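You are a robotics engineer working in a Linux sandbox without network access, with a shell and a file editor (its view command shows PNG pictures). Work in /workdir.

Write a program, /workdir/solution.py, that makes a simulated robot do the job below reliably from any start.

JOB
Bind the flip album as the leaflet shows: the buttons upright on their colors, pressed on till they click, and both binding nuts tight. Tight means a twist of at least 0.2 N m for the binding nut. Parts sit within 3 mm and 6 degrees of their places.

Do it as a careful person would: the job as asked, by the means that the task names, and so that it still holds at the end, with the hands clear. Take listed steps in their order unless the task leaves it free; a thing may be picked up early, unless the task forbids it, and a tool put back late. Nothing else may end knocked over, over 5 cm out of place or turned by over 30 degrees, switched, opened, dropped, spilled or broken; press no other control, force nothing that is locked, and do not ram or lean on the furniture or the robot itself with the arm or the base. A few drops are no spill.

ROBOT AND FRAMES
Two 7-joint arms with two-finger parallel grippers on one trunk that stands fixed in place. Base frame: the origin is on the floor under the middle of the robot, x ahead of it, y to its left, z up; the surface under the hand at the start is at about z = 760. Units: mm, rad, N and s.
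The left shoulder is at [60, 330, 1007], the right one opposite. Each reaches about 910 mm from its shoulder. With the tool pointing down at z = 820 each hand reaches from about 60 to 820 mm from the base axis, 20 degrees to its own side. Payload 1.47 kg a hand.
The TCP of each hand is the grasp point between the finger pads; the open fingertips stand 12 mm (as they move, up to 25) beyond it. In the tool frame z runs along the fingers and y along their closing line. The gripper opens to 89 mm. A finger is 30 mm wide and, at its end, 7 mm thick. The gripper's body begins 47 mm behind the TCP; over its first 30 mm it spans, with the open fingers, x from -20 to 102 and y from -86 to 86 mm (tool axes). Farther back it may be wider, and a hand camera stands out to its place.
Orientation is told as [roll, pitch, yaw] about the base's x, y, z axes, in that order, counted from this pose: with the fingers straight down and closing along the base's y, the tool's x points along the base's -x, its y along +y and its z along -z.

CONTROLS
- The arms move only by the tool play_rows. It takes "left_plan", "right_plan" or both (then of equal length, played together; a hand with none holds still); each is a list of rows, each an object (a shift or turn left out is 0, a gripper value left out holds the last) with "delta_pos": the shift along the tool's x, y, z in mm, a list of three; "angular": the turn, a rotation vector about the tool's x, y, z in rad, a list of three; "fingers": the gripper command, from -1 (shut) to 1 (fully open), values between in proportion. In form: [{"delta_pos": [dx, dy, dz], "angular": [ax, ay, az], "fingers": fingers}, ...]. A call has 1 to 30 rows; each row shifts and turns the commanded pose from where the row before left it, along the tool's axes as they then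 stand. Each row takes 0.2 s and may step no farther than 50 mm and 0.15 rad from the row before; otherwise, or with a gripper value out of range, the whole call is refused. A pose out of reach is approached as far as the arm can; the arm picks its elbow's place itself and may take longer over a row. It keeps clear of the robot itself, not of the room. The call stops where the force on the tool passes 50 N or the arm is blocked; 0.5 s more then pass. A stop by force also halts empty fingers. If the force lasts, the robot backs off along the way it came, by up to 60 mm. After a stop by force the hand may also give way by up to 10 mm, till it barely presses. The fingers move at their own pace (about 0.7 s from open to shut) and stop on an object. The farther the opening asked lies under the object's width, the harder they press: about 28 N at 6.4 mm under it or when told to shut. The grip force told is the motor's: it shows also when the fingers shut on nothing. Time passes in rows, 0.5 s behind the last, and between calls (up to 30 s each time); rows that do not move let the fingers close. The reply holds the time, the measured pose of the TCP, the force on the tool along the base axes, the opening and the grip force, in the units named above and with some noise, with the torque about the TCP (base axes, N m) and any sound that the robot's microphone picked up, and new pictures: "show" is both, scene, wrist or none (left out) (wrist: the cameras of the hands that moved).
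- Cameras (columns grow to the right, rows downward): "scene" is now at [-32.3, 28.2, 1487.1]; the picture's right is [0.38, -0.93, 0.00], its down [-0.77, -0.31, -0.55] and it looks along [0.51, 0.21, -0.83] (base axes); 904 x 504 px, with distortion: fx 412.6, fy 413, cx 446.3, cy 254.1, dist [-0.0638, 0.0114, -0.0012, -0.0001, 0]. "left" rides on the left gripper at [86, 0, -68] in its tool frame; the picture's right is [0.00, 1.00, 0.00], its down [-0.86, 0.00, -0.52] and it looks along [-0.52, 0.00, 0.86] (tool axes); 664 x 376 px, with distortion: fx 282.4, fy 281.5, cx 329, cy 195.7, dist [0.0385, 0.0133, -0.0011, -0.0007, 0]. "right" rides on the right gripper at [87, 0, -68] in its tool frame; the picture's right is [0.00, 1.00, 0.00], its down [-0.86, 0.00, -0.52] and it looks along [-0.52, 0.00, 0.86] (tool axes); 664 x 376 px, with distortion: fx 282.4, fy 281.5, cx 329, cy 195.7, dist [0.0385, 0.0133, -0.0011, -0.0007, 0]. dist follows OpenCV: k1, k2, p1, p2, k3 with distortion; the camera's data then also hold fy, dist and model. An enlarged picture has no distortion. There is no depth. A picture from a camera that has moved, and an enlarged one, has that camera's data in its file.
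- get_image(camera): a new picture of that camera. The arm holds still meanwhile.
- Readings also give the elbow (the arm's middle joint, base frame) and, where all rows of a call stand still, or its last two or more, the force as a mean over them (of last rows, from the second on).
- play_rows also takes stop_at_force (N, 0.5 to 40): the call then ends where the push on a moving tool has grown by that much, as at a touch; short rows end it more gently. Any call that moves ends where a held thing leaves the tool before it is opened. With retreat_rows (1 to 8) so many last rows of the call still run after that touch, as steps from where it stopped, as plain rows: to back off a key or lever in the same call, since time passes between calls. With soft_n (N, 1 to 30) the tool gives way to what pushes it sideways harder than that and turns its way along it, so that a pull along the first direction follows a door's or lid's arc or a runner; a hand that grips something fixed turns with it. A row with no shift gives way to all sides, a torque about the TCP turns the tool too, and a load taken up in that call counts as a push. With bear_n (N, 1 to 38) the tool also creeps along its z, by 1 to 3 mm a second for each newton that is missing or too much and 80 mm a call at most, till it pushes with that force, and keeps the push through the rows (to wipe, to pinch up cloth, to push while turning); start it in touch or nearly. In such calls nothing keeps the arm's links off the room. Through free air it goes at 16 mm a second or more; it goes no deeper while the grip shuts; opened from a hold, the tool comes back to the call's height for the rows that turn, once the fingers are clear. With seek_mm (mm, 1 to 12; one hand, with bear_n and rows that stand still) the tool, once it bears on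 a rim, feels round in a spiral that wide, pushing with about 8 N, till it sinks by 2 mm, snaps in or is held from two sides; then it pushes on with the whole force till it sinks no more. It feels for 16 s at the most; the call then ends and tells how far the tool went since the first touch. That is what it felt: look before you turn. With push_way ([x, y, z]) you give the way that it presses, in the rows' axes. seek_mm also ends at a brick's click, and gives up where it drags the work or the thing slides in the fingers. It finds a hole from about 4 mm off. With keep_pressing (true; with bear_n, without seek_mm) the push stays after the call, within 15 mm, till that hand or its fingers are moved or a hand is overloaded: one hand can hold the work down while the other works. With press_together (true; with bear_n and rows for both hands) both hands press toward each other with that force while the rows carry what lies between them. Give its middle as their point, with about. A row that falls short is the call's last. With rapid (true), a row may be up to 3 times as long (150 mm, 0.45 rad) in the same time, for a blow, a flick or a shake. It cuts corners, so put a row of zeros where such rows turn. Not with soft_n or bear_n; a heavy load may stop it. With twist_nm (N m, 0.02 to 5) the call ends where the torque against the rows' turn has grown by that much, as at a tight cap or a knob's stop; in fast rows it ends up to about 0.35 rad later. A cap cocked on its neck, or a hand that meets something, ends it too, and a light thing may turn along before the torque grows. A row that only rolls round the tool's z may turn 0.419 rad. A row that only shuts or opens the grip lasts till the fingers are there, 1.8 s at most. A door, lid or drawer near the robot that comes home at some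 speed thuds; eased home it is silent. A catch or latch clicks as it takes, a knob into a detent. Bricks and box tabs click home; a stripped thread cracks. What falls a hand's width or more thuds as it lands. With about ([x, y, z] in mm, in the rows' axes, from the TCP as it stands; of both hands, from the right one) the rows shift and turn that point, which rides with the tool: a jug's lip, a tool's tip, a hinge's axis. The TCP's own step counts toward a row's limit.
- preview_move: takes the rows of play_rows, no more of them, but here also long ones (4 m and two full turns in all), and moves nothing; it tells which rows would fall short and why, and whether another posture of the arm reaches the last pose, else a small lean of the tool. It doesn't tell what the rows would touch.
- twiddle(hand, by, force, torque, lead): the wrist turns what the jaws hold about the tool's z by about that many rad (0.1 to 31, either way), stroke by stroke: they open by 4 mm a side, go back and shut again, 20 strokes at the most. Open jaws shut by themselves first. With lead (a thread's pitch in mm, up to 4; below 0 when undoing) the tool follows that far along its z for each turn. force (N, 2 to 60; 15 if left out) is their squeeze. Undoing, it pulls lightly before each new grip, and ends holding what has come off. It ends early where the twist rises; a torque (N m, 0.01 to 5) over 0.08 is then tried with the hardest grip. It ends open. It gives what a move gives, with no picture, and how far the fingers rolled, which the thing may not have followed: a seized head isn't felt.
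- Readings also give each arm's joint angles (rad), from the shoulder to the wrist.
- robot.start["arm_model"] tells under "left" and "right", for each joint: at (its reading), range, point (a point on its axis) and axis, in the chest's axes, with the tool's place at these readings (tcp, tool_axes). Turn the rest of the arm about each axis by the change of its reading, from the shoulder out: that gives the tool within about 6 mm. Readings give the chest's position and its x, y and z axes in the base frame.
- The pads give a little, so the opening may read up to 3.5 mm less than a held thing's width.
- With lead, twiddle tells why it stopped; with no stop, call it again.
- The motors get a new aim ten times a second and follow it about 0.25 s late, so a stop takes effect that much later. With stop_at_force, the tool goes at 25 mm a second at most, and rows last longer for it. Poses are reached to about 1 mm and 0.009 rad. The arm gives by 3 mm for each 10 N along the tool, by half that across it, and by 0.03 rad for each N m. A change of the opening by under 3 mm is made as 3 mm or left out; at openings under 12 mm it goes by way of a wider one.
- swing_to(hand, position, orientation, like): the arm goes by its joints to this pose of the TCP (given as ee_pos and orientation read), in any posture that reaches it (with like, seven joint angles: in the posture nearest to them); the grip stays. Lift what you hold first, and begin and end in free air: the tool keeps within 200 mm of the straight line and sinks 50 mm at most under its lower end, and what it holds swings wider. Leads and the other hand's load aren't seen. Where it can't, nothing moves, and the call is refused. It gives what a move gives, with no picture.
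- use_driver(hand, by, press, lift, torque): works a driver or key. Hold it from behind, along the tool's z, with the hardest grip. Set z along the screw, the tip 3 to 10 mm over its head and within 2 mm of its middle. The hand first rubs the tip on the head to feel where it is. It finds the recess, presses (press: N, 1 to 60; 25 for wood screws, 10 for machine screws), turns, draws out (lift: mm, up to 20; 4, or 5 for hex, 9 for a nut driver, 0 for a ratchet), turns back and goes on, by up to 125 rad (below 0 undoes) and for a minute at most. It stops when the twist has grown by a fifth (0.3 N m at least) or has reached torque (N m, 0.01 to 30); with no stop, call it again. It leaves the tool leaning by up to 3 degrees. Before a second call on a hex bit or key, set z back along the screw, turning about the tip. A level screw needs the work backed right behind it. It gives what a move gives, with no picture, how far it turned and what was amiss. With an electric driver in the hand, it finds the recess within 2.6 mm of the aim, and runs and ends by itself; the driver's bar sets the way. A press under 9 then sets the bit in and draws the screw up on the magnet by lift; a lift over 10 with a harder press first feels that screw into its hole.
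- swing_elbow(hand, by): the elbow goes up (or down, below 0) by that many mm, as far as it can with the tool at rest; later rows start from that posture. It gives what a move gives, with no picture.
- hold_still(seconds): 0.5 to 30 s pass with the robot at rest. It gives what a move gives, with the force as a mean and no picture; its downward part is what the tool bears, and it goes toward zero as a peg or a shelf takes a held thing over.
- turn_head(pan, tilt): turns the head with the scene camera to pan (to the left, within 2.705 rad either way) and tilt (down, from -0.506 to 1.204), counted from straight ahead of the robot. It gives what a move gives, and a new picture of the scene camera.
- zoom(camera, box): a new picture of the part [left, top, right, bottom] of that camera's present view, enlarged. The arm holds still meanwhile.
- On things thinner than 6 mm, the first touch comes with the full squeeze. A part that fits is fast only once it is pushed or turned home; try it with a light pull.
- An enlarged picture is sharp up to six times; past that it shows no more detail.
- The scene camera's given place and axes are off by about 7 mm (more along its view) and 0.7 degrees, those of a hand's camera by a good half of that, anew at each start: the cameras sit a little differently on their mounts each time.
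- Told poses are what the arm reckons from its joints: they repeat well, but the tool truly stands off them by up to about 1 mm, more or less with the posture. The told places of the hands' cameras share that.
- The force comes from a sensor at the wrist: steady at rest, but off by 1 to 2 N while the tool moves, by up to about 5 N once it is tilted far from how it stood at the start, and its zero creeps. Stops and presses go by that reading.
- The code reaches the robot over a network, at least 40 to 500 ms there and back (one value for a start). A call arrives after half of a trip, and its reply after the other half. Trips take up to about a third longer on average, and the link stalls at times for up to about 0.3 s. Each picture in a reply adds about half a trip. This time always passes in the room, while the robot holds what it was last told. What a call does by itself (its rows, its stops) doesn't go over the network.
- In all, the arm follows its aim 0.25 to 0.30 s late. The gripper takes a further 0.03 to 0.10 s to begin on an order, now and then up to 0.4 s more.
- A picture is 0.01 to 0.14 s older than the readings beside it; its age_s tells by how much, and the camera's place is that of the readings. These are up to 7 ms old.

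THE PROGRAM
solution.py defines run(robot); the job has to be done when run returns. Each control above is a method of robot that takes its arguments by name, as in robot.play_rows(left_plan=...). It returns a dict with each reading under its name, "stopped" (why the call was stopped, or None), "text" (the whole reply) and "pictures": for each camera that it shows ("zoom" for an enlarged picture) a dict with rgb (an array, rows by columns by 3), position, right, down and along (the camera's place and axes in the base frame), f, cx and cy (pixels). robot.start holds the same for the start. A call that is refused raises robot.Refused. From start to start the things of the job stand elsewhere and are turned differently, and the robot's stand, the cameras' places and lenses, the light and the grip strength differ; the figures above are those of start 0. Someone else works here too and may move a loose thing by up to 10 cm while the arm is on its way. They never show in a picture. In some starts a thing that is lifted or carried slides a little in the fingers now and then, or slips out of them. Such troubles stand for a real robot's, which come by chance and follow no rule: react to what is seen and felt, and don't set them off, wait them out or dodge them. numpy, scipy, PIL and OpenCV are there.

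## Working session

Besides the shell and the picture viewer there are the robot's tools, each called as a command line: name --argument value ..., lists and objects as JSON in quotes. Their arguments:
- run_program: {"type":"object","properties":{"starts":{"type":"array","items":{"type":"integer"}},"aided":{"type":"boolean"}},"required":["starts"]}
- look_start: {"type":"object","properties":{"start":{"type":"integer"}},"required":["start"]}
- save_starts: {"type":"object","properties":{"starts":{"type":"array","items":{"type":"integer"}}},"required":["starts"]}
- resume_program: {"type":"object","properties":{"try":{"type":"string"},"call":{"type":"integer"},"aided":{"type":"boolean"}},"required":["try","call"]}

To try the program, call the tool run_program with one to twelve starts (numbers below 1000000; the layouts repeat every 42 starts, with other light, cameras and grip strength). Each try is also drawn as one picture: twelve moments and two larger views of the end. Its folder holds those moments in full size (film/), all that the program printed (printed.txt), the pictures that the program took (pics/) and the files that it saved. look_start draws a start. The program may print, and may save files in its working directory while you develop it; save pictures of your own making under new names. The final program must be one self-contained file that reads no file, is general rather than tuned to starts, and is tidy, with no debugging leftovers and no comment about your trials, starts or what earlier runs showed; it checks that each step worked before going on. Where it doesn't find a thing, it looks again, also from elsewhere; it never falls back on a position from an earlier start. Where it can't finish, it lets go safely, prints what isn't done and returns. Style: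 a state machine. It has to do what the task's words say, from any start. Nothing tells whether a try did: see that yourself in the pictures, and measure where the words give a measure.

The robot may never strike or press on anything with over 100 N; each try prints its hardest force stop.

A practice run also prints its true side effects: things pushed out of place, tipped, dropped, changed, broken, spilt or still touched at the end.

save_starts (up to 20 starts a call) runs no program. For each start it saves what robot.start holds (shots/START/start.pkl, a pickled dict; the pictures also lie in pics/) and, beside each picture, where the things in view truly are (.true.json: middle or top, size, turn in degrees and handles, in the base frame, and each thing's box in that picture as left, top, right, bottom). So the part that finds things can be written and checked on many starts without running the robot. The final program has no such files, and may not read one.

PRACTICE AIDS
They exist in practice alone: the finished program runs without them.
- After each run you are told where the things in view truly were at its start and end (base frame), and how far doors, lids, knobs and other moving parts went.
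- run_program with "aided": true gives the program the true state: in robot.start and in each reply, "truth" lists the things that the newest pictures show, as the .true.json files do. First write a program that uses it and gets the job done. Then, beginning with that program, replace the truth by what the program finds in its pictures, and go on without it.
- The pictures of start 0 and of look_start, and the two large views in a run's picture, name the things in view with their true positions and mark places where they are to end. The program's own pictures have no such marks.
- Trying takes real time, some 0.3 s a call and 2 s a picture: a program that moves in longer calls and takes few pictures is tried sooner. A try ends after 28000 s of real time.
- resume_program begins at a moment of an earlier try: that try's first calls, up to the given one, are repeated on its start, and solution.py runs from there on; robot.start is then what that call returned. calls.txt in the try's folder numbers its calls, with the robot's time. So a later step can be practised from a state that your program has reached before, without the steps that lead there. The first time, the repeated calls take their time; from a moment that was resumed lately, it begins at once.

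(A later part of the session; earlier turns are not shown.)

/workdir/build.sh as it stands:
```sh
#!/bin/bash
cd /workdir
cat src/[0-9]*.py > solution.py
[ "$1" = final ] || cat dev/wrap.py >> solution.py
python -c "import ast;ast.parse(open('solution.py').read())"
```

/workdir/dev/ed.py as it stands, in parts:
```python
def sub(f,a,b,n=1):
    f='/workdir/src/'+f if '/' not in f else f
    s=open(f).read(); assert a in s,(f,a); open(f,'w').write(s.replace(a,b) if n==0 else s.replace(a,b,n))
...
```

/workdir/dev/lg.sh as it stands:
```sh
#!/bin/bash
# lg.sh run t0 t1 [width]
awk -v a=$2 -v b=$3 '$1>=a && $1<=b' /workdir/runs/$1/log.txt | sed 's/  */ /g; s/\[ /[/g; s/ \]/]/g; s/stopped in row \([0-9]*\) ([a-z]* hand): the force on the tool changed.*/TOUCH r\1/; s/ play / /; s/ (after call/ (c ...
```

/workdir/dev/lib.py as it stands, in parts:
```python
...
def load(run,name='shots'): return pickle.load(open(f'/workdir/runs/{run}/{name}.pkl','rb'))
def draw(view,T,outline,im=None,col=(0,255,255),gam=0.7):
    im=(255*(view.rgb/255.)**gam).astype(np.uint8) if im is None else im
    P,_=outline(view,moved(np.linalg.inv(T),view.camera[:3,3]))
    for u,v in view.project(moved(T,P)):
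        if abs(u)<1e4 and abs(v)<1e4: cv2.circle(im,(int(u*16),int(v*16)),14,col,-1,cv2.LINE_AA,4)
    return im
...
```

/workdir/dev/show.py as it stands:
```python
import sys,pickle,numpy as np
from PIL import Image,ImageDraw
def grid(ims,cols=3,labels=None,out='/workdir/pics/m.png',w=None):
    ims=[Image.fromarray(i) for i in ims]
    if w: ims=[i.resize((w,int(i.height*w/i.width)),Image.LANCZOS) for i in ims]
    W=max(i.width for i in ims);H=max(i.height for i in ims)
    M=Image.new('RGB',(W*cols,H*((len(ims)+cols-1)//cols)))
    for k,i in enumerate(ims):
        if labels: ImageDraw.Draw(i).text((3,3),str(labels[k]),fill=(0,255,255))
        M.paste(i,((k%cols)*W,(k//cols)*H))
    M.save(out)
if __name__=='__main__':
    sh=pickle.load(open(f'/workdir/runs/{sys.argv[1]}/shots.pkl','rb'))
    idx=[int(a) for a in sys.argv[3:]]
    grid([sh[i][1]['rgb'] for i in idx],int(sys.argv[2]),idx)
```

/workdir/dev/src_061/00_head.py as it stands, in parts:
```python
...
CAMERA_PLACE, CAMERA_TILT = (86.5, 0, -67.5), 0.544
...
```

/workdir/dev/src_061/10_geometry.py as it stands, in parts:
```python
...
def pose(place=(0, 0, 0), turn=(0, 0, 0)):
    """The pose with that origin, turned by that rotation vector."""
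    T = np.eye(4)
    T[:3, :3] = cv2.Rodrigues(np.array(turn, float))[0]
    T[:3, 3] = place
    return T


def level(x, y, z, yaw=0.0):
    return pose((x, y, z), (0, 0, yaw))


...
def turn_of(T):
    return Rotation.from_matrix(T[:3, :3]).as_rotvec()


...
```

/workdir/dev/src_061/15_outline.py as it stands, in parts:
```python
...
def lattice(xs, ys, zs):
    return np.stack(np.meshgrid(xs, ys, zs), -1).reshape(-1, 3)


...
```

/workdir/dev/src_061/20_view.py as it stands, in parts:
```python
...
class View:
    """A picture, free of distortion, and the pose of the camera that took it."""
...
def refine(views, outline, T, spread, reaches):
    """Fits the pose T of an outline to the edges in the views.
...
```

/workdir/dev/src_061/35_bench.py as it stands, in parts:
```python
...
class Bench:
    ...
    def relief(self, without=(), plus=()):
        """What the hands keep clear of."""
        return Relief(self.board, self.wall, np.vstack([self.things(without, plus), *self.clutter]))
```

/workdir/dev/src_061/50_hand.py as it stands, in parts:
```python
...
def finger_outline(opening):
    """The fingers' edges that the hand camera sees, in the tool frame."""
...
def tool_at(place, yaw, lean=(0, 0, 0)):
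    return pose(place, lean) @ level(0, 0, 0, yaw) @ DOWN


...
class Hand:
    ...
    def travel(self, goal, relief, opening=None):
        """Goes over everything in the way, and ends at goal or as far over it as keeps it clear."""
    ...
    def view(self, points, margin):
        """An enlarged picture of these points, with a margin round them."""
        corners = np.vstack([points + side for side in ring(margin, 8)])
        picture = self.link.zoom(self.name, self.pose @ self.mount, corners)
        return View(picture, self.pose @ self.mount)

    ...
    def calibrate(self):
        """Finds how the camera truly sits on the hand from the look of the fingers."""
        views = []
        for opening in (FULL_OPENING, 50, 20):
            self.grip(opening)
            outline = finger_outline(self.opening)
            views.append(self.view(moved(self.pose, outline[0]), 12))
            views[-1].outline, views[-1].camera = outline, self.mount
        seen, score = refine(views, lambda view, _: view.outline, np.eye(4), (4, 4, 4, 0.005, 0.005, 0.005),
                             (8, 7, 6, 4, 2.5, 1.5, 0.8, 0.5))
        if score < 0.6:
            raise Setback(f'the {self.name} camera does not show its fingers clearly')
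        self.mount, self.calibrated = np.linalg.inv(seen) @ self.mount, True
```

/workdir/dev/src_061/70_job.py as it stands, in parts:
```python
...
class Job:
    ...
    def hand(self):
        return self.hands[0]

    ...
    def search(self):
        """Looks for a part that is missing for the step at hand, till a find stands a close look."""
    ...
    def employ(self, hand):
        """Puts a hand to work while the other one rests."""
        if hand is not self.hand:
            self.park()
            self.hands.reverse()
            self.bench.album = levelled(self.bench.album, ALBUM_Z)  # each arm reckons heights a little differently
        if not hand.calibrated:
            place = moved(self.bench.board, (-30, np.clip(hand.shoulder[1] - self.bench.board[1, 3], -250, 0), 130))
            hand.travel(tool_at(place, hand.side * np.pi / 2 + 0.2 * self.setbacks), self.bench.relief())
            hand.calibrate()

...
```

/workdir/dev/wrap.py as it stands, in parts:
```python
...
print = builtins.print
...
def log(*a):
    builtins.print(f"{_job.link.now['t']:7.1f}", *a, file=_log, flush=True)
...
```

```bash
cd /workdir/dev; cat > cal.py <<'E'
from lib import *
import json,re,os
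from PIL import Image
def triples(run):
    d=f'/workdir/runs/{run}'
    L=open(d+'/log.txt').read().split('\n')
    calls=[l.split() for l in open(d+'/calls.txt') if l.strip()]
    zs=[int(c[0]) for c in calls if c[3]=='zoom']
    pics=sorted(glob.glob(d+'/pics/*_zoom.png'))
    if len(zs)!=len(pics): return
    pic=dict(zip(zs,pics))
    rows={}
    for l in L:
        m=re.search(r' c(\d+) play (\w) 1 .* w ([\d.]+)',l)
        if m: rows[int(m[1])]=(m[2],float(m[3]))
    for c,(h,w) in rows.items():
        if w>87 and c+2 in rows and c+4 in rows and abs(rows[c+2][1]-50)<2 and abs(rows[c+4][1]-20)<2 and all(c+k in pic for k in (1,3,5)):
            yield h,[(rows[c+k][1],pic[c+k+1]) for k in (0,2,4)]
MOUNT=pose(CAMERA_PLACE, (0, -CAMERA_TILT, 0)) @ level(0, 0, 0, np.pi / 2)
def views_of(t):
    vs=[]
    for w,f in t:
        p=json.load(open(f[:-3]+'json')); p['rgb']=np.array(Image.open(f).convert('RGB'))
        v=View(p,MOUNT); v.outline=finger_outline(w); v.w=w; vs.append(v)
    return vs
def fit(vs,T=np.eye(4),reaches=(8, 7, 6, 4, 2.5, 1.5, 0.8, 0.5)):
    return refine(vs, lambda view, _: view.outline, T, (4, 4, 4, 0.005, 0.005, 0.005),reaches)
if __name__=='__main__':
    for run in sorted(r for a in sys.argv[1:] for r in map(os.path.basename,glob.glob(f'/workdir/runs/{a}*'))):
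        for h,t in triples(run):
            T,s=fit(views_of(t)); print(run,h,f'{s:.2f}',T[:3,3],np.degrees(turn_of(T)),flush=True)
E
python cal.py 062 061
```

```text
061_start137 l 0.83 [ 4.53  2.23 -5.35] [-0.55 -0.7   0.23]
061_start141 l 0.83 [-0.76 -4.03 -4.13] [ 0.02 -0.05  0.18]
061_start141 r 0.84 [-4.59  1.93  4.06] [ 0.16 -0.3   0.12]
061_start145 l 0.83 [ 1.7   2.66 -5.62] [ 0.16 -0.19  0.25]
061_start146 l 0.84 [-0.23  2.92 -3.83] [ 0.01 -0.05 -0.09]
061_start146 r 0.78 [-3.81  1.57 -0.14] [ 0.48 -0.14 -0.07]
061_start147 l 0.82 [-2.06 -2.93 -0.  ] [-0.02 -0.44 -0.03]
061_start147 r 0.80 [ 3.89  1.08 -0.81] [-0.01 -0.41 -0.12]
061_start148 l 0.83 [-4.12 -3.05 -0.74] [ 0.22 -0.11  0.31]
061_start148 r 0.84 [ 1.81 -2.27  0.26] [ 0.2  -0.06  0.21]
061_start149 l 0.84 [-4.8   3.    3.34] [-0.1  -0.43  0.1 ]
061_start149 r 0.83 [ 2.54  4.2  -3.16] [-0.04 -0.05 -0.41]
061_start150 l 0.83 [-4.22 -2.04  0.65] [ 0.27 -0.37 -0.06]
061_start150 r 0.70 [-9.19  3.72  5.22] [-0.16 -0.52  0.04]
061_start151 l 0.83 [-4.47 -1.03  3.55] [ 0.29  0.05 -0.22]
061_start151 r 0.84 [ 0.5  -1.94 -3.9 ] [-0.16  0.07 -0.28]
061_start152 l 0.83 [ 3.22  2.8  -0.14] [-0.33 -0.22 -0.13]
061_start152 r 0.82 [-4.83  1.18 -0.27] [-0.05 -0.2   0.13]
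061_start153 l 0.82 [-3.04  0.94  9.58] [-0.04 -0.25 -0.05]
061_start153 r 0.78 [-3.88  0.21  1.78] [-0.12 -0.32 -0.18]
061_start154 l 0.82 [ 0.06 -0.19 -2.09] [ 0.16 -0.11 -0.24]
061_start154 r 0.83 [-7.06  0.38  4.09] [ 0.04 -0.24  0.04]
062_start155 l 0.84 [-0.55 -1.74 10.55] [-0.37 -0.25  0.16]
062_start155 r 0.73 [-0.39 -0.67 -2.76] [-0.16 -0.42  0.05]
062_start168 l 0.85 [-3.23 -1.49  3.77] [ 0.34 -0.28 -0.36]
062_start169 l 0.82 [-1.53  0.96 -0.58] [ 0.1  -0.18  0.07]
062_start169 r 0.82 [ 5.35  1.83 -6.82] [ 0.06  0.01 -0.  ]
062_start170 l 0.45 [-0.92 -4.75  0.54] [-0.83 -0.12 -0.13]
062_start170 l 0.75 [-0.58 -4.66 -7.  ] [-0.06  0.19  0.16]
062_start170 r 0.81 [-2.6   0.51  3.21] [ 0.23 -0.2  -0.19]
062_start171 l 0.85 [0.53 1.86 1.99] [-0.05 -0.3  -0.29]
062_start172 l 0.82 [ 1.88  1.56 -5.3 ] [-0.11 -0.04 -0.05]
062_start172 r 0.84 [ 7.69 -2.82 -3.92] [-0.04 -0.14  0.29]
062_start173 l 0.84 [-3.89 -0.62  2.74] [-0.06 -0.14  0.13]
062_start173 r 0.16 [ 4.64 -3.57  9.56] [ 0.2  -0.21 -0.38]
062_start173 r 0.19 [ 7.96 -1.87 -4.69] [ 0.44  0.17 -0.13]
062_start173 r 0.23 [ 3.69 -5.   -3.01] [ 0.12 -0.17 -0.3 ]
062_start173 r 0.24 [ 5.08 -0.37 -7.18] [ 0.17 -0.17  0.03]
062_start173 r 0.22 [ 4.81 -2.89 -3.24] [ 0.27 -0.07  0.25]
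062_start173 r 0.67 [-4.25 -7.62  3.93] [-0.11 -0.47 -0.25]
062_start174 l 0.83 [-5.26  4.19 -2.57] [ 0.12 -0.4  -0.1 ]
062_start174 r 0.84 [-2.93  4.17 -3.18] [-0.38 -0.14 -0.14]
062_start175 l 0.83 [-5.31 -1.14  4.06] [ 0.15 -0.19  0.  ]
062_start175 r 0.36 [-3.53  6.92  1.23] [1.57 0.29 0.39]
062_start175 r 0.36 [-3.96  6.91  5.98] [ 0.07 -0.07  0.11]
062_start175 r 0.21 [ 2.23  0.79 -1.35] [-0.03 -0.13 -1.06]
062_start175 r 0.31 [-3.7   6.83  5.17] [ 0.59  0.13 -0.01]
062_start175 r 0.32 [-3.77  6.8   5.89] [0.36 0.06 0.06]
062_start175 r 0.70 [-3.79  6.83 -4.57] [-0.11 -0.29 -0.03]
062_start176 l 0.84 [ 2.74 -0.47 -3.25] [ 0.17 -0.24  0.25]
062_start177 l 0.84 [-1.93 -0.97  5.66] [-0.46 -0.01 -0.01]
062_start177 r 0.80 [-4.35  0.36 -1.25] [-0.4  -0.13 -0.04]
062_start178 l 0.84 [-1.95 -1.3  -1.38] [-0.15 -0.13  0.07]
062_start178 r 0.80 [-1.25 -2.41 -5.32] [-0.71 -0.1  -0.05]
```

```bash
cd /workdir/dev; cat > cal2.py <<'E'
from cal import *
def multi(vs):
    starts=[pose(p) for p in [(0,0,0),*lattice([-6,6],[-6,6],[-6,6])]]
    fits=[fit(vs,T) for T in starts]
    return fits
for run in sorted(r for a in sys.argv[1:] for r in map(os.path.basename,glob.glob(f'/workdir/runs/{a}*'))):
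    for h,t in triples(run):
        vs=views_of(t); t0=time.time(); fits=multi(vs); T,s=max(fits,key=lambda f:f[1]); dt=time.time()-t0
        if s>fits[0][1]+0.02 or s<0.79: print(run,h,f'{fits[0][1]:.2f} -> {s:.2f}',fits[0][0][:3,3],T[:3,3],np.degrees(turn_of(T)),np.array([f[1] for f in fits]),f'{dt:.1f}s',flush=True)
E
python cal2.py 062 061 060 059
```

```text
059_start113 r 0.76 -> 0.76 [ 0.17 -1.15 -0.95] [ 0.17 -1.15 -0.94] [-0.24 -0.7   0.3 ] [0.76 0.76 0.75 0.76 0.35 0.75 0.21 0.2  0.21] 0.7s
059_start127 r 0.74 -> 0.74 [-0.25  4.33 -4.12] [-0.25  4.33 -4.12] [-0.38 -0.56 -0.2 ] [0.74 0.16 0.21 0.17 0.19 0.74 0.74 0.74 0.38] 0.6s
059_start131 r 0.76 -> 0.77 [-2.98  3.29  8.48] [-2.99  3.3   8.46] [-0.04 -0.3  -0.  ] [0.76 0.18 0.19 0.17 0.18 0.76 0.76 0.77 0.76] 0.7s
059_start133 r 0.79 -> 0.79 [-0.74 -4.54 -2.97] [-0.74 -4.54 -2.97] [-0.18  0.02 -0.02] [0.79 0.77 0.39 0.78 0.33 0.21 0.18 0.24 0.18] 0.6s
060_start127 l 0.78 -> 0.78 [ 1.06  3.46 -4.1 ] [ 1.06  3.46 -4.1 ] [-0.19 -0.3   0.14] [0.78 0.29 0.28 0.25 0.2  0.78 0.78 0.77 0.37] 0.7s
060_start127 r 0.73 -> 0.73 [-0.28  4.33 -4.09] [-0.28  4.33 -4.09] [-0.4  -0.52 -0.19] [0.73 0.16 0.21 0.23 0.17 0.73 0.73 0.73 0.73] 0.7s
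060_start136 r 0.78 -> 0.78 [4.33 0.11 1.11] [4.34 0.11 1.11] [ 0.4  -0.22 -0.07] [0.78 0.77 0.29 0.78 0.34 0.29 0.34 0.78 0.33] 0.6s
060_start138 l 0.76 -> 0.76 [-2.97  0.36 -4.64] [-2.97  0.36 -4.64] [-0.09 -0.21  0.  ] [0.76 0.76 0.76 0.18 0.19 0.76 0.76 0.76 0.19] 0.6s
060_start140 r 0.78 -> 0.78 [-1.06  3.76  0.35] [-1.06  3.76  0.35] [-0.13 -0.43 -0.15] [0.78 0.18 0.28 0.18 0.15 0.78 0.78 0.78 0.78] 0.6s
061_start150 r 0.70 -> 0.70 [-9.19  3.72  5.22] [-9.19  3.72  5.23] [-0.16 -0.49  0.04] [0.7  0.15 0.15 0.11 0.17 0.69 0.7  0.7  0.19] 0.7s
061_start153 r 0.78 -> 0.78 [-3.88  0.21  1.78] [-3.88  0.21  1.77] [-0.12 -0.32 -0.18] [0.78 0.78 0.78 0.19 0.78 0.78 0.78 0.78 0.41] 0.6s
062_start155 r 0.73 -> 0.73 [-0.39 -0.67 -2.76] [-0.39 -0.67 -2.76] [-0.17 -0.41  0.05] [0.73 0.73 0.73 0.73 0.33 0.73 0.21 0.23 0.23] 0.6s
062_start170 l 0.45 -> 0.79 [-0.92 -4.75  0.54] [-0.86 -4.67 -6.61] [-0.   -0.24  0.15] [0.45 0.79 0.79 0.78 0.79 0.24 0.19 0.19 0.22] 0.6s
062_start170 l 0.75 -> 0.76 [-0.58 -4.66 -7.  ] [-0.59 -4.67 -7.  ] [-0.07  0.2   0.16] [0.75 0.75 0.35 0.76 0.34 0.18 0.25 0.17 0.24] 0.6s
062_start173 r 0.16 -> 0.69 [ 4.64 -3.57  9.56] [-4.05 -7.68  3.61] [-0.26 -0.32 -0.43] [0.16 0.69 0.67 0.68 0.29 0.18 0.17 0.22 0.23] 0.7s
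062_start173 r 0.19 -> 0.67 [ 7.96 -1.87 -4.69] [-4.15 -7.63  3.81] [-0.23 -0.36 -0.45] [0.19 0.67 0.67 0.67 0.32 0.2  0.17 0.21 0.18] 0.7s
062_start173 r 0.23 -> 0.68 [ 3.69 -5.   -3.01] [-4.27 -7.64  3.8 ] [-0.22 -0.39 -0.47] [0.23 0.68 0.67 0.68 0.38 0.22 0.14 0.19 0.23] 0.6s
062_start173 r 0.24 -> 0.70 [ 5.08 -0.37 -7.18] [-3.85 -7.62  3.33] [-0.27  0.19 -0.43] [0.24 0.7  0.7  0.7  0.48 0.16 0.17 0.19 0.17] 0.6s
062_start173 r 0.22 -> 0.77 [ 4.81 -2.89 -3.24] [-4.14 -7.59  3.83] [-0.04 -0.37 -0.28] [0.22 0.76 0.76 0.76 0.77 0.19 0.13 0.21 0.19] 0.6s
062_start173 r 0.67 -> 0.67 [-4.25 -7.62  3.93] [-4.25 -7.64  3.93] [-0.13 -0.49 -0.27] [0.67 0.67 0.66 0.67 0.66 0.19 0.18 0.18 0.19] 0.6s
062_start175 r 0.36 -> 0.68 [-3.53  6.92  1.23] [-3.68  6.78 -4.73] [-0.21 -0.33 -0.02] [0.36 0.16 0.19 0.24 0.26 0.68 0.67 0.68 0.34] 0.7s
062_start175 r 0.36 -> 0.70 [-3.96  6.91  5.98] [-3.72  6.82 -4.54] [-0.22 -0.08 -0.09] [0.36 0.13 0.11 0.18 0.18 0.7  0.7  0.7  0.28] 0.7s
062_start175 r 0.21 -> 0.72 [ 2.23  0.79 -1.35] [-3.63  6.82 -4.72] [-0.15 -0.3  -0.13] [0.21 0.12 0.18 0.14 0.15 0.72 0.37 0.72 0.37] 0.7s
062_start175 r 0.31 -> 0.69 [-3.7   6.83  5.17] [-3.66  6.82 -4.54] [-0.13 -0.2  -0.09] [0.31 0.09 0.13 0.16 0.12 0.69 0.69 0.69 0.2 ] 0.7s
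062_start175 r 0.32 -> 0.69 [-3.77  6.8   5.89] [-3.68  6.8  -4.65] [-0.15 -0.47 -0.04] [0.32 0.12 0.19 0.17 0.14 0.69 0.32 0.37 0.33] 0.7s
062_start175 r 0.70 -> 0.70 [-3.79  6.83 -4.57] [-3.79  6.83 -4.57] [-0.11 -0.29 -0.03] [0.7  0.14 0.17 0.16 0.19 0.7  0.7  0.7  0.31] 0.7s
```

```bash
cd /workdir/dev; cat > cal3.py <<'E'
from cal import *
ims=[]
for run,k in (('062_start175',0),('062_start175',6),('061_start150',1)):
    h,t=list(triples(run))[k]; vs=views_of(t)
    T,s=max((fit(vs,pose(p)) for p in [(0,0,0),*lattice([-6,6],[-6,6],[-6,6])]),key=lambda f:f[1])
    ims+=[draw(v,T,lambda v,_:v.outline) for v in vs]
grid(ims,3,w=440)
E
python cal3.py
```

```text
(no output)
```

View /workdir/pics/m.png

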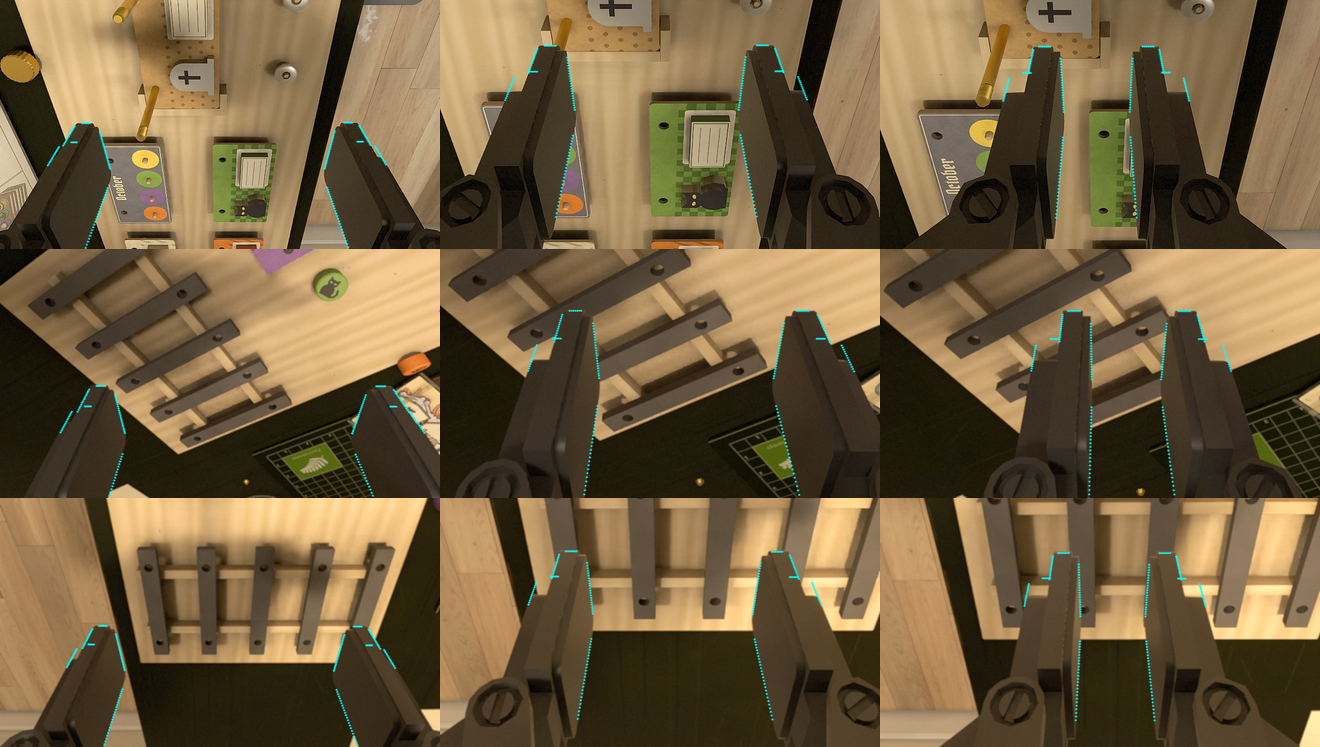

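```bash
cd /workdir; cat dev/ed.py; PYTHONPATH=dev python - <<'E'
from ed import *
sub('50_hand.py','''        seen, score = refine(views, lambda view, _: view.outline, np.eye(4), (4, 4, 4, 0.005, 0.005, 0.005),
                             (8, 7, 6, 4, 2.5, 1.5, 0.8, 0.5))
''','''        fits = [refine(views, lambda view, _: view.outline, pose(guess), (4, 4, 4, 0.005, 0.005, 0.005),
                       (8, 7, 6, 4, 2.5, 1.5, 0.8, 0.5)) for guess in product((-6, 0, 6), repeat=3)]
        seen, score = max(fits, key=lambda fit: fit[1])
''')
sub('70_job.py','''            hand.travel(tool_at(place, hand.side * np.pi / 2 + 0.2 * self.setbacks), self.bench.relief())''',
'''            hand.travel(tool_at(place, np.pi / 2 + 0.2 * self.setbacks), self.bench.relief())  # the board is the backdrop''')
E
dev/lg.sh 062_start175 1300 1440 220; dev/lg.sh 062_start178 960 1050 220
```

```text
def sub(f,a,b,n=1):
    f='/workdir/src/'+f if '/' not in f else f
    s=open(f).read(); assert a in s,(f,a); open(f,'w').write(s.replace(a,b) if n==0 else s.replace(a,b,n))
def between(f,a,b,new):
    f='/workdir/src/'+f if '/' not in f else f
    s=open(f).read(); i=s.index(a); j=s.index(b,i) if b else len(s); open(f,'w').write(s[:i]+new+s[j:])
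 1322.2 c589 twid r 0 [595.6 20.1 860.2] [0.02 0. 2.73] F [-0.3 0.1 0.2] w 36.8 0.0 Tz -0.01 14.19 the twist at the wrist rose to the torque asked for
 1323.3 c590 r 1 [595.6 20.1 860.2] [0.02 0. 2.73] F [-0.3 0. 0.] w 36.8 0.0 Tz -0.02 
 1325.6 c591 r 7 [595.6 19.3 863.] [0. 0. -2.6] F [-0.3 0.2 0.] w 36.8 0.1 Tz -0.02 
 1326.9 c592 r 1 [595.3 20.1 862.8] [0. 0. -2.6] F [-0.4 0.8 0.] w 24.4 27.1 Tz -0.01 
 1328.0 c593 r 1 [595.7 20. 862.8] [0. 0. -2.67] F [0.7 0. -0.1] w 24.4 26.8 Tz 0.11 
 1329.1 c594 r 1 [595.7 19.9 862.8] [0. 0. -2.76] F [-0.7 -0.1 2.] w 24.4 26.5 Tz 0.08 
 1330.2 c595 r 1 [595.7 19.9 862.8] [0. 0. -2.83] F [-0.7 -0.4 2.4] w 24.4 26.5 Tz 0.06 
 1331.4 c596 r 1 [595.6 19.9 862.7] [0. 0. -2.91] F [-0.1 -0.2 3.1] w 24.4 26.7 Tz 0.12 
 1332.5 c597 r 1 [595.5 19.9 862.8] [0. 0. -2.99] F [1.4 -0.1 2.7] w 24.4 27.2 Tz 0.14 
 1333.6 c598 r 1 [595.4 19.8 862.8] [-0. 0. -3.08] F [2.3 0.6 2.2] w 24.4 27.1 Tz 0.12 
 1334.7 c599 r 1 [595.3 19.8 862.8] [0. 0. 3.13] F [2.4 -0.1 2.4] w 24.4 26.8 Tz 0.15 
 1335.8 c600 r 1 [595.4 19.8 862.7] [-0. -0. 3.05] F [2.1 -0.1 3.9] w 24.4 26.3 Tz 0.16 
 1336.9 c601 r 1 [595.3 19.8 862.7] [-0. 0. 2.97] F [2.3 0.4 3.5] w 24.8 27.2 Tz 0.18 
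 1338.0 c602 r 1 [595.3 19.8 862.7] [-0. 0. 2.89] F [2.2 -0.5 4.] w 24.8 27.3 Tz 0.22 
 1339.2 c603 r 1 [595.2 19.8 862.7] [0. -0. 2.81] F [1.7 -0.5 4.5] w 24.8 26.8 Tz 0.27 
 1340.9 c604 r 1 [595. 19.8 862.5] [0. -0. 2.81] F [-0.1 0. 0.1] w 36.4 0.1 Tz 0.0 
 1342.2 c605 r 2 [594.8 19.6 872.6] [0. -0. 2.8] F [0. -0.4 -0.3] w 36.4 0.0 Tz -0.01 
 1342.2 CHECK step 16 (c 605)
 1344.4 c606 r 6 [576.3 26.7 950.6] [0. -0. 2.79] F [-0.3 -0.1 0.1] w 69.5 0.0 Tz -0.01 
 1344.4 measure#100 nut 0.87 shift [-0.22 -0.51 1.58] turn [0.06 -0.08 -4.19] [595.19 19.59 843.8] yaw -4.4 lean [0.1 -0.1] 
 1344.4 CHOOSE step 17 (c 607)
 1344.4 plan nut left BIND gap 6 w 24.8 G [-8.35 4.82 15.65] yaw -30.0 lean [-2.3 -4.] tool [697.07 340.98 793.6] yaw -35.5 lean [-2.7 -3.7] goal [595.16 -59.91 842.21] yaw -45.2 lean [0. 0.] cpu 0.1
 1344.4 LOOK step 17 (c 607)
 1351.7 c608 r 28 [327.9 -539.3 1061.3] [0.01 -0. 1.53] F [-0.1 0.3 0.1] w 69.5 0.0 q [0. -0.6 -0.5 2.2 -0.3 1.4 1.2] Tz -0.01 
 1353.0 c609 swin r 0 [330. -540.2 1059.8] [-0. 0. 1.53] F [-0.4 0.5 0.] w 69.5 0.0 Tz -0.02 
 1358.8 c610 l 24 [698.7 323.3 888.5] [0.12 -0.16 -0.63] F [-0.6 0.1 1.4] w 69.5 0.0 q [0.1 0.5 -0.1 1.6 0. 0.8 2.5] Tz 0.01 
 1358.8 measure#101 nut 0.90 shift [-0.57 0.64 0.4] tilt 0 [704.35 336. 778.35] yaw -5.3 lean [0.1 0.] 
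 1358.8 CHOOSE step 17 (c 611)
 1358.8 plan nut left BIND gap 12 w 24.8 G [-8.35 4.82 15.65] yaw -30.0 lean [-2.3 -4.] tool [696.64 341.51 793.73] yaw -35.3 lean [-2.7 -3.7] goal [595.16 -59.91 842.2] yaw -45.2 lean [0. 0.] cpu 0.0
 1358.8 PICK step 17 (c 611)
 1363.3 c612 l 5 [696.9 341.3 852.] [0. -0.08 -0.62] F [-0.3 0.1 1.2] w 36.8 0.0 Tz 0.01 
 1365.7 c613 l 8 3.0 [696.8 341.4 827.3] [0. -0.08 -0.62] F [-0.5 -0.4 2.] w 36.8 0.0 Tz 0.0 TOUCH r7
 1365.7 !! SETBACK the fingers met something over the nut
 1365.7 RECOVER step 17 (c 613)
 1367.3 c614 l 3 [697. 341.3 847.9] [0. -0.08 -0.62] F [-0.2 -0.2 1.] w 36.8 0.0 Tz 0.01 
 1367.3 CHOOSE step 17 (c 614)
 1367.3 LOOK step 17 (c 614)
 1369.5 c615 l 4 [698.2 324.6 889.] [0.12 -0.16 -0.63] F [-0.8 0.1 1.4] w 69.5 0.1 Tz 0.0 
 1369.5 measure#102 nut 0.93 shift [0.02 0.68 0.39] tilt 0 [704.53 336.61 778.47] yaw -5.4 lean [-0. 0.] 
 1369.5 CHOOSE step 17 (c 616)
 1369.5 CHOOSE step 17 (c 616)
 1369.5 plan nut left BIND gap 6 w 24.8 G [0. 0. 16.35] yaw 60.0 lean [0. 0.] tool [704.84 336.47 794.27] yaw 54.6 lean [0. 0.] goal [595.16 -59.91 842.2] yaw -135.2 lean [0. 0.] cpu 0.1
 1369.5 LOOK step 17 (c 616)
 1380.0 c617 l 30 [694.8 346.4 889.] [-0.04 0.01 1.86] F [-0.3 -0.2 1.2] w 69.5 0.0 q [-0.5 0.7 0.6 1.4 -0.4 1.1 -1.1] Tz 0.0 
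 1382.5 c618 l 8 [700.1 352.3 887.7] [0. 0. 0.95] F [0.2 0. 0.8] w 69.5 0.2 Tz 0.0 
 1382.5 measure#103 nut 0.86 shift [-0.92 -0.85 0.26] tilt 0 [703.97 335.61 778.17] yaw -5.4 lean [0.1 0.3] 
 1382.5 CHOOSE step 17 (c 619)
 1382.5 plan nut left BIND gap 6 w 24.8 G [0. 0. 18.35] yaw -120.0 lean [0. 0.] tool [703.98 335.62 796.49] yaw -125.4 lean [0. 0.] goal [595.16 -59.91 842.2] yaw 44.8 lean [0. 0.] cpu 0.1
 1382.5 PICK step 17 (c 619)
 1390.7 c620 l 25 [679.4 335.7 838.4] [-0. -0. -2.18] F [-0.1 0.1 1.2] w 30.8 0.1 q [-0.1 0.6 0.2 1.5 -0.1 1. 1.] Tz -0.01 
 1393.4 c621 l 13 3.0 [693.6 335.4 827.3] [-0. -0. -2.19] F [-1.2 -0.6 1.7] w 30.4 0.0 q [-0.1 0.7 0.2 1.4 -0.1 1. 1.] Tz -0.01 TOUCH r10
 1393.4 !! SETBACK the fingers met something over the nut
 1393.4 RECOVER step 17 (c 621)
 1395.0 c622 l 3 [693.9 335.4 849.2] [-0. -0. -2.19] F [-0.1 0.2 1.1] w 30.8 0.1 Tz 0.0 
 1395.0 CHOOSE step 17 (c 622)
 1395.0 LOOK step 17 (c 622)
 1397.2 c623 l 4 [692. 319.6 888.1] [-0. -0. -2.19] F [-0.1 0. 1.] w 69.5 0.0 Tz 0.0 
 1397.2 measure#104 nut 0.81 shift [1.01 0.07 0.56] tilt 0 [704.94 335.71 778.69] yaw -5.4 lean [-0.2 -0.3] 
 1397.2 CHOOSE step 17 (c 624)
 1397.2 CHOOSE step 17 (c 624)
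 1397.2 plan nut left BIND gap 12 w 24.8 G [-9.8 0. 17.64] yaw 180.0 lean [-0. -4.6] tool [695.06 336.47 795.79] yaw 174.6 lean [-0.4 -4.6] goal [595.16 -59.91 842.2] yaw 89.8 lean [0. 0.] cpu 0.0
 1397.2 PICK step 17 (c 624)
 1404.2 c625 l 11 [667.4 337.2 825.8] [-0. 0.08 3.05] F [0. -0.1 1.] w 36.8 0.1 q [-0.3 0.6 0.3 1.7 -0.2 0.8 0.] Tz 0.0 
 1411.1 c626 l 30 3.0 [694.9 336.8 818.9] [-0. 0.08 3.05] F [-0.1 -0.1 1.2] w 36.8 0.2 q [-0.3 0.7 0.3 1.6 -0.3 0.8 0.] Tz 0.0 
 1412.2 c627 l 1 3.0 [695.7 336.6 818.9] [-0. 0.08 3.05] F [-0.1 0. 1.2] w 36.8 0.0 Tz 0.0 
 1414.8 c628 l 8 3.0 [696. 336.8 808.8] [-0. 0.08 3.05] F [-0.2 0.1 1.2] w 36.8 0.0 Tz -0.01 
 1417.3 c629 l 8 3.0 [694.8 336.9 796.1] [-0. 0.08 3.05] F [-0.3 -0.1 1.7] w 36.8 0.1 Tz 0.01 
 1419.2 c630 l 1 [695. 336.8 796.5] [-0. 0.08 3.05] F [-0.3 -0.2 1.5] w 24.8 26.6 Tz 0.01 
 1420.7 c631 l 3 [694.9 337.1 808.7] [-0. 0.08 3.05] F [-0.1 0.1 0.8] w 24.8 26.6 Tz 0.0 
 1420.7 CARRY step 17 (c 631)
 1425.6 c632 l 20 [587.9 -82.4 879.5] [0. 0.08 -1.57] F [0.1 0.5 0.7] w 24.8 26.5 q [0.6 0.9 0.1 1. -0.1 1.3 2.3] Tz 0.01 
 1425.6 ALIGN step 17 (c 632)
 1425.6 measure#105 nut 0.83 shift [0.08 -0.68 -0.45] turn [-0.02 -0.07 -0.05] [588.07 -73.1 861.13] yaw 89.7 lean [0.1 -0.3] 
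 1425.6 mark#106 0.82 shift [0.59 -0.47 0.]
 1425.6 album shift [0.59 -0.47 0.] [575.87 -20.31 780.8] yaw -0.2 lean [0. 0.]
 1425.6 INSERT step 17 (c 634)
 1428.5 c635 l 2 [595.4 -69.9 879.3] [0. 0.08 -1.58] F [-0.2 0.5 0.3] w 24.8 25.7 Tz 0.0 
 1430.4 c636 l 5 3.0 [595.7 -69.6 876.3] [-0.01 0.08 -1.57] F [-0.1 0.2 0.2] w 24.8 26.3 Tz 0.0 
 1432.5 c637 l 6 3.0 [595.9 -69.7 872.9] [-0.01 0.08 -1.57] F [0.1 0.2 0.6] w 24.8 26.0 Tz 0.0 
 1435.3 c638 l 8 3.0 [595.9 -69.8 868.1] [-0. 0.08 -1.58] F [-0.2 0.3 1.6] w 24.8 26.4 Tz 0.01 TOUCH r8
 1435.3 START_NUT step 17 (c 638)
 960.0 c457 l 1 [545.9 68.9 860.5] [0. 0. 2.53] F [0. -0.9 0.4] w 24.5 27.7 Tz 0.06 
 960.9 c458 l 1 [545.6 68.9 860.6] [0. 0. 2.46] F [0.6 -1.6 0.2] w 24.5 28.0 Tz 0.13 
 961.8 c459 l 1 [546.1 68.6 860.7] [0. 0. 2.37] F [0.4 -0.9 0.] w 24.5 27.9 Tz 0.1 
 962.6 c460 l 1 [545.8 68.9 860.9] [0. 0. 2.29] F [0. -2.5 0.6] w 24.5 27.8 Tz 0.06 
 963.5 c461 l 1 [545.9 69. 860.8] [0. 0. 2.21] F [-0.5 -3.3 0.4] w 24.5 27.5 Tz 0.09 
 964.4 c462 l 1 [545.9 68.7 860.7] [0. -0. 2.14] F [-0.3 -3. 0.6] w 24.5 28.2 Tz 0.13 
 965.3 c463 l 1 [545.9 68.9 860.7] [0.01 0. 2.06] F [0. -3.5 0.7] w 24.5 27.5 Tz 0.15 
 966.2 c464 l 1 [545.8 68.8 860.7] [0. -0. 1.98] F [0.1 -3.2 2.] w 24.5 28.0 Tz 0.15 
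 967.1 c465 l 1 [545.6 68.7 860.7] [0. 0. 1.9] F [-0.5 -3.6 1.9] w 24.8 27.9 Tz 0.17 
 968.1 c466 l 1 [545.7 69. 860.7] [0. 0. 1.82] F [-0.9 -3. 2.7] w 24.8 27.9 Tz 0.23 
 969.0 c467 l 1 [545.2 69. 860.7] [-0. 0. 1.74] F [-1. -3.5 2.5] w 24.8 27.9 Tz 0.25 
 969.9 c468 l 1 [545.1 68.9 860.7] [-0. -0. 1.66] F [-1.3 -3.5 2.6] w 24.8 28.1 Tz 0.25 
 970.8 c469 l 1 [545.4 68.9 860.6] [0. 0. 1.59] F [-2.2 -3.1 3.4] w 24.8 27.4 Tz 0.28 
 971.9 c470 l 1 [545.6 69.5 859.7] [0. 0. 1.58] F [-0.7 -0.8 0.4] w 36.4 0.0 Tz -0.03 
 973.0 c471 l 2 [545.9 69.3 873.1] [-0. 0. 1.58] F [-0.8 -0.4 0.2] w 36.4 0.1 Tz -0.01 
 973.0 CHECK step 16 (c 471)
 975.0 c472 l 6 [545.5 89.3 950.8] [-0. -0. 1.57] F [-0.6 -0.7 0.5] w 69.7 0.1 Tz -0.02 
 975.0 measure#89 nut 0.79 shift [-0.07 0.8 2.42] turn [-0.44 -0.06 1.15] [545.49 69.71 843.33] yaw 1.2 lean [-0.4 -0.1] 
 975.0 CHOOSE step 17 (c 473)
 975.0 plan nut left BIND gap 12 w 24.8 G [-8.35 4.82 15.65] yaw -30.0 lean [-2.3 -4.] tool [647.31 390.37 793.72] yaw -29.7 lean [-2.3 -4.] goal [545.59 -11.08 840.91] yaw -30.0 lean [0. 0.] cpu 0.0
 975.0 LOOK step 17 (c 473)
 982.2 c474 l 30 [642.3 347.8 897.5] [0.15 -0.09 -0.92] F [-0.4 -0.4 0.4] w 69.7 0.1 q [0.2 0.3 -0.2 1.9 0.1 0.8 2.1] Tz -0.01 
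 983.7 c475 l 4 [652.5 374. 889.6] [0.12 -0.16 -0.53] F [-0.5 -0.7 0.3] w 69.7 0.1 Tz 0.01 
 983.7 measure#90 nut 0.85 shift [-2.16 1.73 0.43] tilt 1 [653.62 387.34 778.5] yaw 0.6 lean [-0.1 0.6] 
 983.7 CHOOSE step 17 (c 476)
 983.7 plan nut left BIND gap 12 w 24.8 G [-8.35 4.82 15.65] yaw -30.0 lean [-2.3 -4.] tool [645.52 391.97 793.6] yaw -29.4 lean [-2.3 -4.] goal [545.59 -11.08 840.91] yaw -30.0 lean [0. 0.] cpu 0.0
 983.7 PICK step 17 (c 476)
 987.6 c477 l 5 [646.7 391.1 826.8] [0.01 -0.08 -0.51] F [-0.8 -1.2 3.9] w 36.4 0.1 Tz -0.01 
 989.2 c478 l 9 3.0 [646.8 391.3 826.8] [0.01 -0.08 -0.51] F [-0.7 -1.7 2.8] w 36.4 0.1 Tz -0.02 TOUCH r4
 989.2 !! SETBACK the fingers met something over the nut
 989.2 RECOVER step 17 (c 478)
 990.5 c479 l 3 [646.7 392. 846.2] [0. -0.07 -0.52] F [-0.5 -0.4 0.3] w 36.4 0.0 Tz -0.02 
 990.5 CHOOSE step 17 (c 479)
 990.5 LOOK step 17 (c 479)
 992.5 c480 l 4 [649.2 375.7 888.6] [0.11 -0.17 -0.53] F [-0.6 -0.6 0.6] w 69.7 0.2 Tz 0.01 
 992.5 measure#91 nut 0.91 shift [-0.19 -0.06 0.99] tilt 1 [653.83 387.17 778.95] yaw 0.6 lean [0. 0.6] 
 992.5 CHOOSE step 17 (c 481)
 992.5 CHOOSE step 17 (c 481)
 992.5 plan nut left BIND gap 6 w 24.8 G [0. 0. 16.35] yaw -120.0 lean [0. 0.] tool [654.42 386.96 794.27] yaw -119.4 lean [0. 0.] goal [545.59 -11.08 840.91] yaw 45.0 lean [0. 0.] cpu 0.1
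 992.5 LOOK step 17 (c 481)
 999.5 c482 l 15 [644.9 369.6 888.2] [0. -0. -2.08] F [-0.7 -0.7 0.3] w 69.7 0.1 q [-0. 0.5 -0. 1.7 0. 1. 1.] Tz -0.02 
 999.5 measure#92 nut 0.78 shift [0.76 0.24 0.58] tilt 1 [655.18 387.31 778.49] yaw 0.6 lean [-0.7 0.] 
 999.5 CHOOSE step 17 (c 483)
 999.5 plan nut left BIND gap 6 w 24.8 G [0. 0. 18.35] yaw 60.0 lean [0. 0.] tool [655.08 387.12 796.31] yaw 60.6 lean [0. 0.] goal [545.59 -11.08 840.91] yaw -135.0 lean [0. 0.] cpu 0.1
 999.5 PICK step 17 (c 483)
 1007.5 c484 l 25 [626.3 387.9 837.2] [0. 0. 1.06] F [-0.4 -0.4 0.4] w 30.4 0.1 q [-0.5 0.5 0.4 1.8 -0.3 0.9 -2.] Tz -0.02 
 1010.3 c485 l 15 3.0 [643.3 387.4 825.3] [0.01 0. 1.06] F [-2.3 -0.8 0.3] w 30.4 0.1 q [-0.4 0.6 0.4 1.7 -0.3 0.9 -2.] Tz -0.03 TOUCH r11
 1010.3 !! SETBACK the fingers met something over the nut
 1010.3 RECOVER step 17 (c 485)
 1011.6 c486 l 3 [644.4 386.6 849.2] [0. 0. 1.06] F [-0.7 -0.3 0.4] w 30.4 0.1 Tz -0.03 
 1011.6 CHOOSE step 17 (c 486)
 1011.6 LOOK step 17 (c 486)
 1013.7 c487 l 4 [645. 404.7 887.9] [-0. 0.01 1.06] F [-0.5 -0.5 0.6] w 69.7 0.1 Tz -0.02 
 1013.7 measure#93 nut 0.83 shift [-1.32 -1.08 1.01] tilt 1 [653.88 386.04 778.96] yaw 0.8 lean [0. 0.8] 
 1013.7 CHOOSE step 17 (c 488)
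 1013.7 CHOOSE step 17 (c 488)
 1013.7 plan nut left BIND gap 12 w 24.8 G [-9.64 0. 15.65] yaw 180.0 lean [-0. -4.6] tool [644.55 386.25 793.58] yaw -179.2 lean [0.1 -4.6] goal [545.59 -11.08 840.91] yaw 105.0 lean [0. 0.] cpu 0.0
 1013.7 PICK step 17 (c 488)
 1021.7 c489 l 18 [619.5 386.4 824.1] [0. 0.08 -3.13] F [-0.3 -0.6 0.3] w 36.4 0.1 q [-0.2 0.4 0.1 1.9 -0. 0.7 -0.1] Tz -0.01 
 1028.0 c490 l 28 3.0 [645.1 387. 815.] [0. 0.08 -3.13] F [-0.6 -0.8 0.2] w 36.4 0.0 q [-0.2 0.5 0.1 1.8 -0. 0.7 -0.1] Tz -0.01 
 1030.5 c491 l 9 3.0 [644.8 386.9 805.6] [0. 0.08 -3.13] F [-0.6 -0.7 0.5] w 36.4 0.1 Tz -0.01 
 1033.0 c492 l 9 3.0 [645.5 387.1 795.] [-0. 0.08 -3.13] F [-0.5 -1. 0.8] w 36.4 0.1 Tz 0.0 
 1034.7 c493 l 1 [645. 386.3 794.3] [0. 0.08 -3.13] F [-0.6 -0.5 0.6] w 24.8 27.4 Tz -0.01 
 1035.9 c494 l 3 [644.5 386.3 806.] [0. 0.08 -3.13] F [-0.4 -0.7 -0.1] w 24.8 27.6 Tz -0.01 
 1035.9 CARRY step 17 (c 494)
 1040.7 c495 l 20 [542.7 -33.7 876.6] [0. 0.08 -1.31] F [-0.4 -0.8 0.1] w 24.8 26.9 q [0.7 0.6 -0.1 1.5 -0. 1.1 2.5] Tz -0.03 
 1040.7 ALIGN step 17 (c 495)
 1040.7 measure#94 nut 0.86 shift [-0.01 -0.03 -1.49] turn [-0.34 -0.23 -0.29] [540.41 -25.09 859.56] yaw 104.7 lean [0.3 -0.4] 
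 1040.7 mark#95 0.82 shift [0.11 0.5 0.]
 1040.7 album shift [0.11 0.5 0.] [525.69 29.41 779.51] yaw 0.0 lean [0. 0.]
 1040.7 INSERT step 17 (c 497)
 1042.7 c498 l 2 [549.4 -18.9 876.3] [0. 0.08 -1.3] F [-0.4 -0.7 0.] w 24.8 27.5 Tz -0.03 
 1044.3 c499 l 5 3.0 [548.9 -19.1 873.3] [-0.01 0.08 -1.3] F [-0.8 -0.9 0.2] w 24.8 27.7 Tz -0.03 
 1046.0 c500 l 5 3.0 [548. -19.1 869.6] [-0.01 0.08 -1.3] F [-0.7 -0.9 0.4] w 24.8 27.3 Tz -0.03 
 1048.4 c501 l 9 3.0 [548. -19.2 865.8] [-0.01 0.08 -1.3] F [-0.6 -0.9 0.8] w 24.8 27.2 Tz -0.04 TOUCH r9
 1048.4 START_NUT step 17 (c 501)
```

```bash
cd /workdir; dev/lg.sh 062_start170 830 960 200 | grep -v ' c[0-9]* [lr] '; grep -A12 'sightings#0' runs/062_start170/log.txt | cut -c1-150; cat dev/res.sh; cat dev/exp_resume.py
```

```text
 830.4 SLIDE step 15 (c 455)
 832.8 LET_GO step 15 (c 456)
 835.4 CHECK step 15 (c 458)
 837.1 measure#91 washer 0.85 shift [0.75 -0.72 2.8] turn [-0.34 -0.14 -0.02] [496.08 39.47 825.85] yaw 0.1 lean [-0.3 -0.1] | err [1.09 0.46 1.05] true yaw 66.0 tilt 0
 837.1 CHOOSE step 16 (c 460)
 837.1 plan nut left BIND gap 12 w 24.8 G [0. 0. 16.35] yaw 15.0 lean [0. 0.] tool [585.75 87.23 800.37] yaw 14.9 lean [0. 0.] goal [495.21 120.19 841.05] yaw -74.9 lean [0. 0.] cpu 0.1
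 837.1 LOOK step 16 (c 460)
 842.5 measure#92 nut 0.25 shift [10.98 7.14 2.53] tilt 14 [594.61 94.81 786.28] yaw -8.9 lean [-2.8 -13.7] 
 847.9 measure#93 nut 0.40 shift [-3.62 7.78 4.09] tilt 92 [591.12 95.03 778.73] yaw 0.5 lean [-0.2 92.4] 
 847.9 !! SETBACK the nut is not where it was seen
 847.9 RECOVER step 16 (c 464)
 850.6 SEARCH step 16 (c 465)
 856.0 sightings#94 0 of 2 missing ['nut']
 863.3 sightings#96 0 of 2 missing ['nut']
 871.6 c471 swin l 0 [330.3 540.6 1060.1] [-0. -0. 2.68] F [-0.7 0.1 0.2] w 69.6 0.0 Tz 0.0 
 871.6 sightings#98 0 of 2 missing ['nut']
 885.3 sightings#102 0 of 2 missing ['nut']
 888.0 sightings#104 0 of 2 missing ['nut']
 891.2 sightings#106 0 of 2 missing ['nut']
 893.7 sightings#108 0 of 2 missing ['nut']
 897.0 sightings#110 0 of 2 missing ['nut']
 899.5 sightings#112 0 of 2 missing ['nut']
 901.9 sightings#114 0 of 2 missing ['nut']
 901.9 !! SETBACK the nut is nowhere to be seen
 901.9 RECOVER step 16 (c 491)
 906.5 c493 swin l 0 [330.8 539.5 1060.3] [0. 0. -1.12] F [-0.4 0.1 0.1] w 69.6 0.1 Tz 0.0 
 906.5 CHOOSE step 16 (c 493)
 906.5 plan nut right BIND gap 12 w 24.8 G [0. 0. 16.35] yaw 0.0 lean [0. 0.] tool [538.82 -10.78 800.27] yaw 8.2 lean [0. 0.] goal [495.21 120.19 842.2] yaw 15.1 lean [0. 0.] cpu 0.0
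 906.5 LOOK step 16 (c 493)
 916.5 measure#116 nut 0.84 shift [-0.6 -0.68 -0.02] tilt 0 [538.2 -11.45 783.89] yaw 4.3 lean [-0.1 -0.1] 
 916.5 CHOOSE step 16 (c 496)
 916.5 plan nut right BIND gap 12 w 24.8 G [0. 0. 16.35] yaw 0.0 lean [0. 0.] tool [538.14 -11.44 800.43] yaw 4.3 lean [0. 0.] goal [495.21 120.19 842.2] yaw 15.1 lean [0. 0.] cpu 0.0
 916.5 PICK step 16 (c 496)
 929.9 CARRY step 16 (c 502)
 932.6 ALIGN step 16 (c 503)
 932.6 measure#117 nut 0.89 shift [0.14 0.09 -0.26] turn [-0.13 -0.31 -0.14] [509.68 120.05 862.07] yaw 14.7 lean [-0.3 -0.4] 
 932.6 mark#118 0.90 shift [-0.09 -0.77 -0.]
 932.6 mark#119 0.89 shift [0.06 -1.1 -0.]
 932.6 album shift [0.28 -0.98 -0.48] [475.55 79.18 780.32] yaw -0.0 lean [0. 0.]
 932.6 INSERT step 16 (c 506)
 940.7 START_NUT step 16 (c 510)
 950.1 TIGHTEN step 16 (c 513)
   10.5    sightings#0 18 of 18 missing []
   10.5        pumpkin button 0.99 [ 132.92 -119.05    5.17] yaw 19.3 lean [0.9 0.1] tilt 1
   10.5        cat button 0.97 [  43.72 -144.44    7.99] yaw -99.2 lean [0.2 1.3] tilt 1
   10.5        nut 0.82 [109.17   6.8   19.02] yaw -0.2 lean [ 0.2 -1.4] tilt 1
   10.5        ghost button 0.98 [-122.44  -25.45    7.21] yaw 114.7 lean [  2.3 -26.1] tilt 26
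   10.5        nut 0.77 [ 60.19 -90.96  21.42] yaw 8.1 lean [-0.6  0.9] tilt 1
   10.5        washer 0.76 [-75.13  31.26   4.19] yaw -0.0 lean [-4.7 -2.1] tilt 5
   10.5        washer 0.74 [-75.02 -29.52   4.22] yaw -0.0 lean [-1.3  1.1] tilt 2
   10.5        bat button 0.70 [ 35.87 122.03   8.9 ] yaw -161.9 lean [ 30.5 -93.9] tilt 99
   10.5 REGISTER step 0 (after call 9)
   34.0       c10 play l 23  [461.8  69.9 895.9] [0.   0.   1.57] F [ 0.  -0.2  0. ] w 88.8 0.1  q [ 0.3  0.1  0.3  2.1 -0.   0.9 -1. ]   
   34.8       c11 play l 1  [461.8  69.9 895.9] [0.   0.   1.57] F [ 0.1 -0.4  0.2] w 88.8 0.1     
   36.3       c13 play l 1  [461.8  69.9 895.9] [0.   0.   1.57] F [ 0.1 -0.1 -0.1] w 50.1 0.0     
#!/bin/bash
cd /workdir; ./build.sh; cat dev/exp_resume.py >> solution.py; echo "RESUME_DONE, RESUME_LOST = $1, ($2, $3, 30)" >> solution.py

# ---- experiment: take up a job in the middle, with the part lost over the album
_init, _reg = Bench.__init__, Job.register
def init_(self, board):
    _init(self, board); self.done = RESUME_DONE
def register_(self):
    Sheet.least_score = 0.45
    try: nxt = _reg(self)
    finally: del Sheet.least_score
    b = self.bench
    if not any(p.kind is b.seat().kind for p in b.loose): self.last_seen = Part(b.seat().kind, shifted(b.seat().pose, RESUME_LOST))
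    return nxt
_check = Job.check
def check_(self):
    nxt = _check(self)
    return self.finish if self.bench.done > RESUME_DONE + RESUME_MORE else nxt
Bench.__init__, Job.register, Job.check = init_, register_, check_
RESUME_MORE = 0
_link = Link.__init__
def link_(self, robot):
    _link(self, robot) if 'pictures' in robot.start else (robot.start.update(pictures={}), _link(self, robot))
    for c in ('scene', 'left', 'right'): self.lenses[c] = robot.get_image(camera=c)['pictures'][c]
Link.__init__ = link_
```

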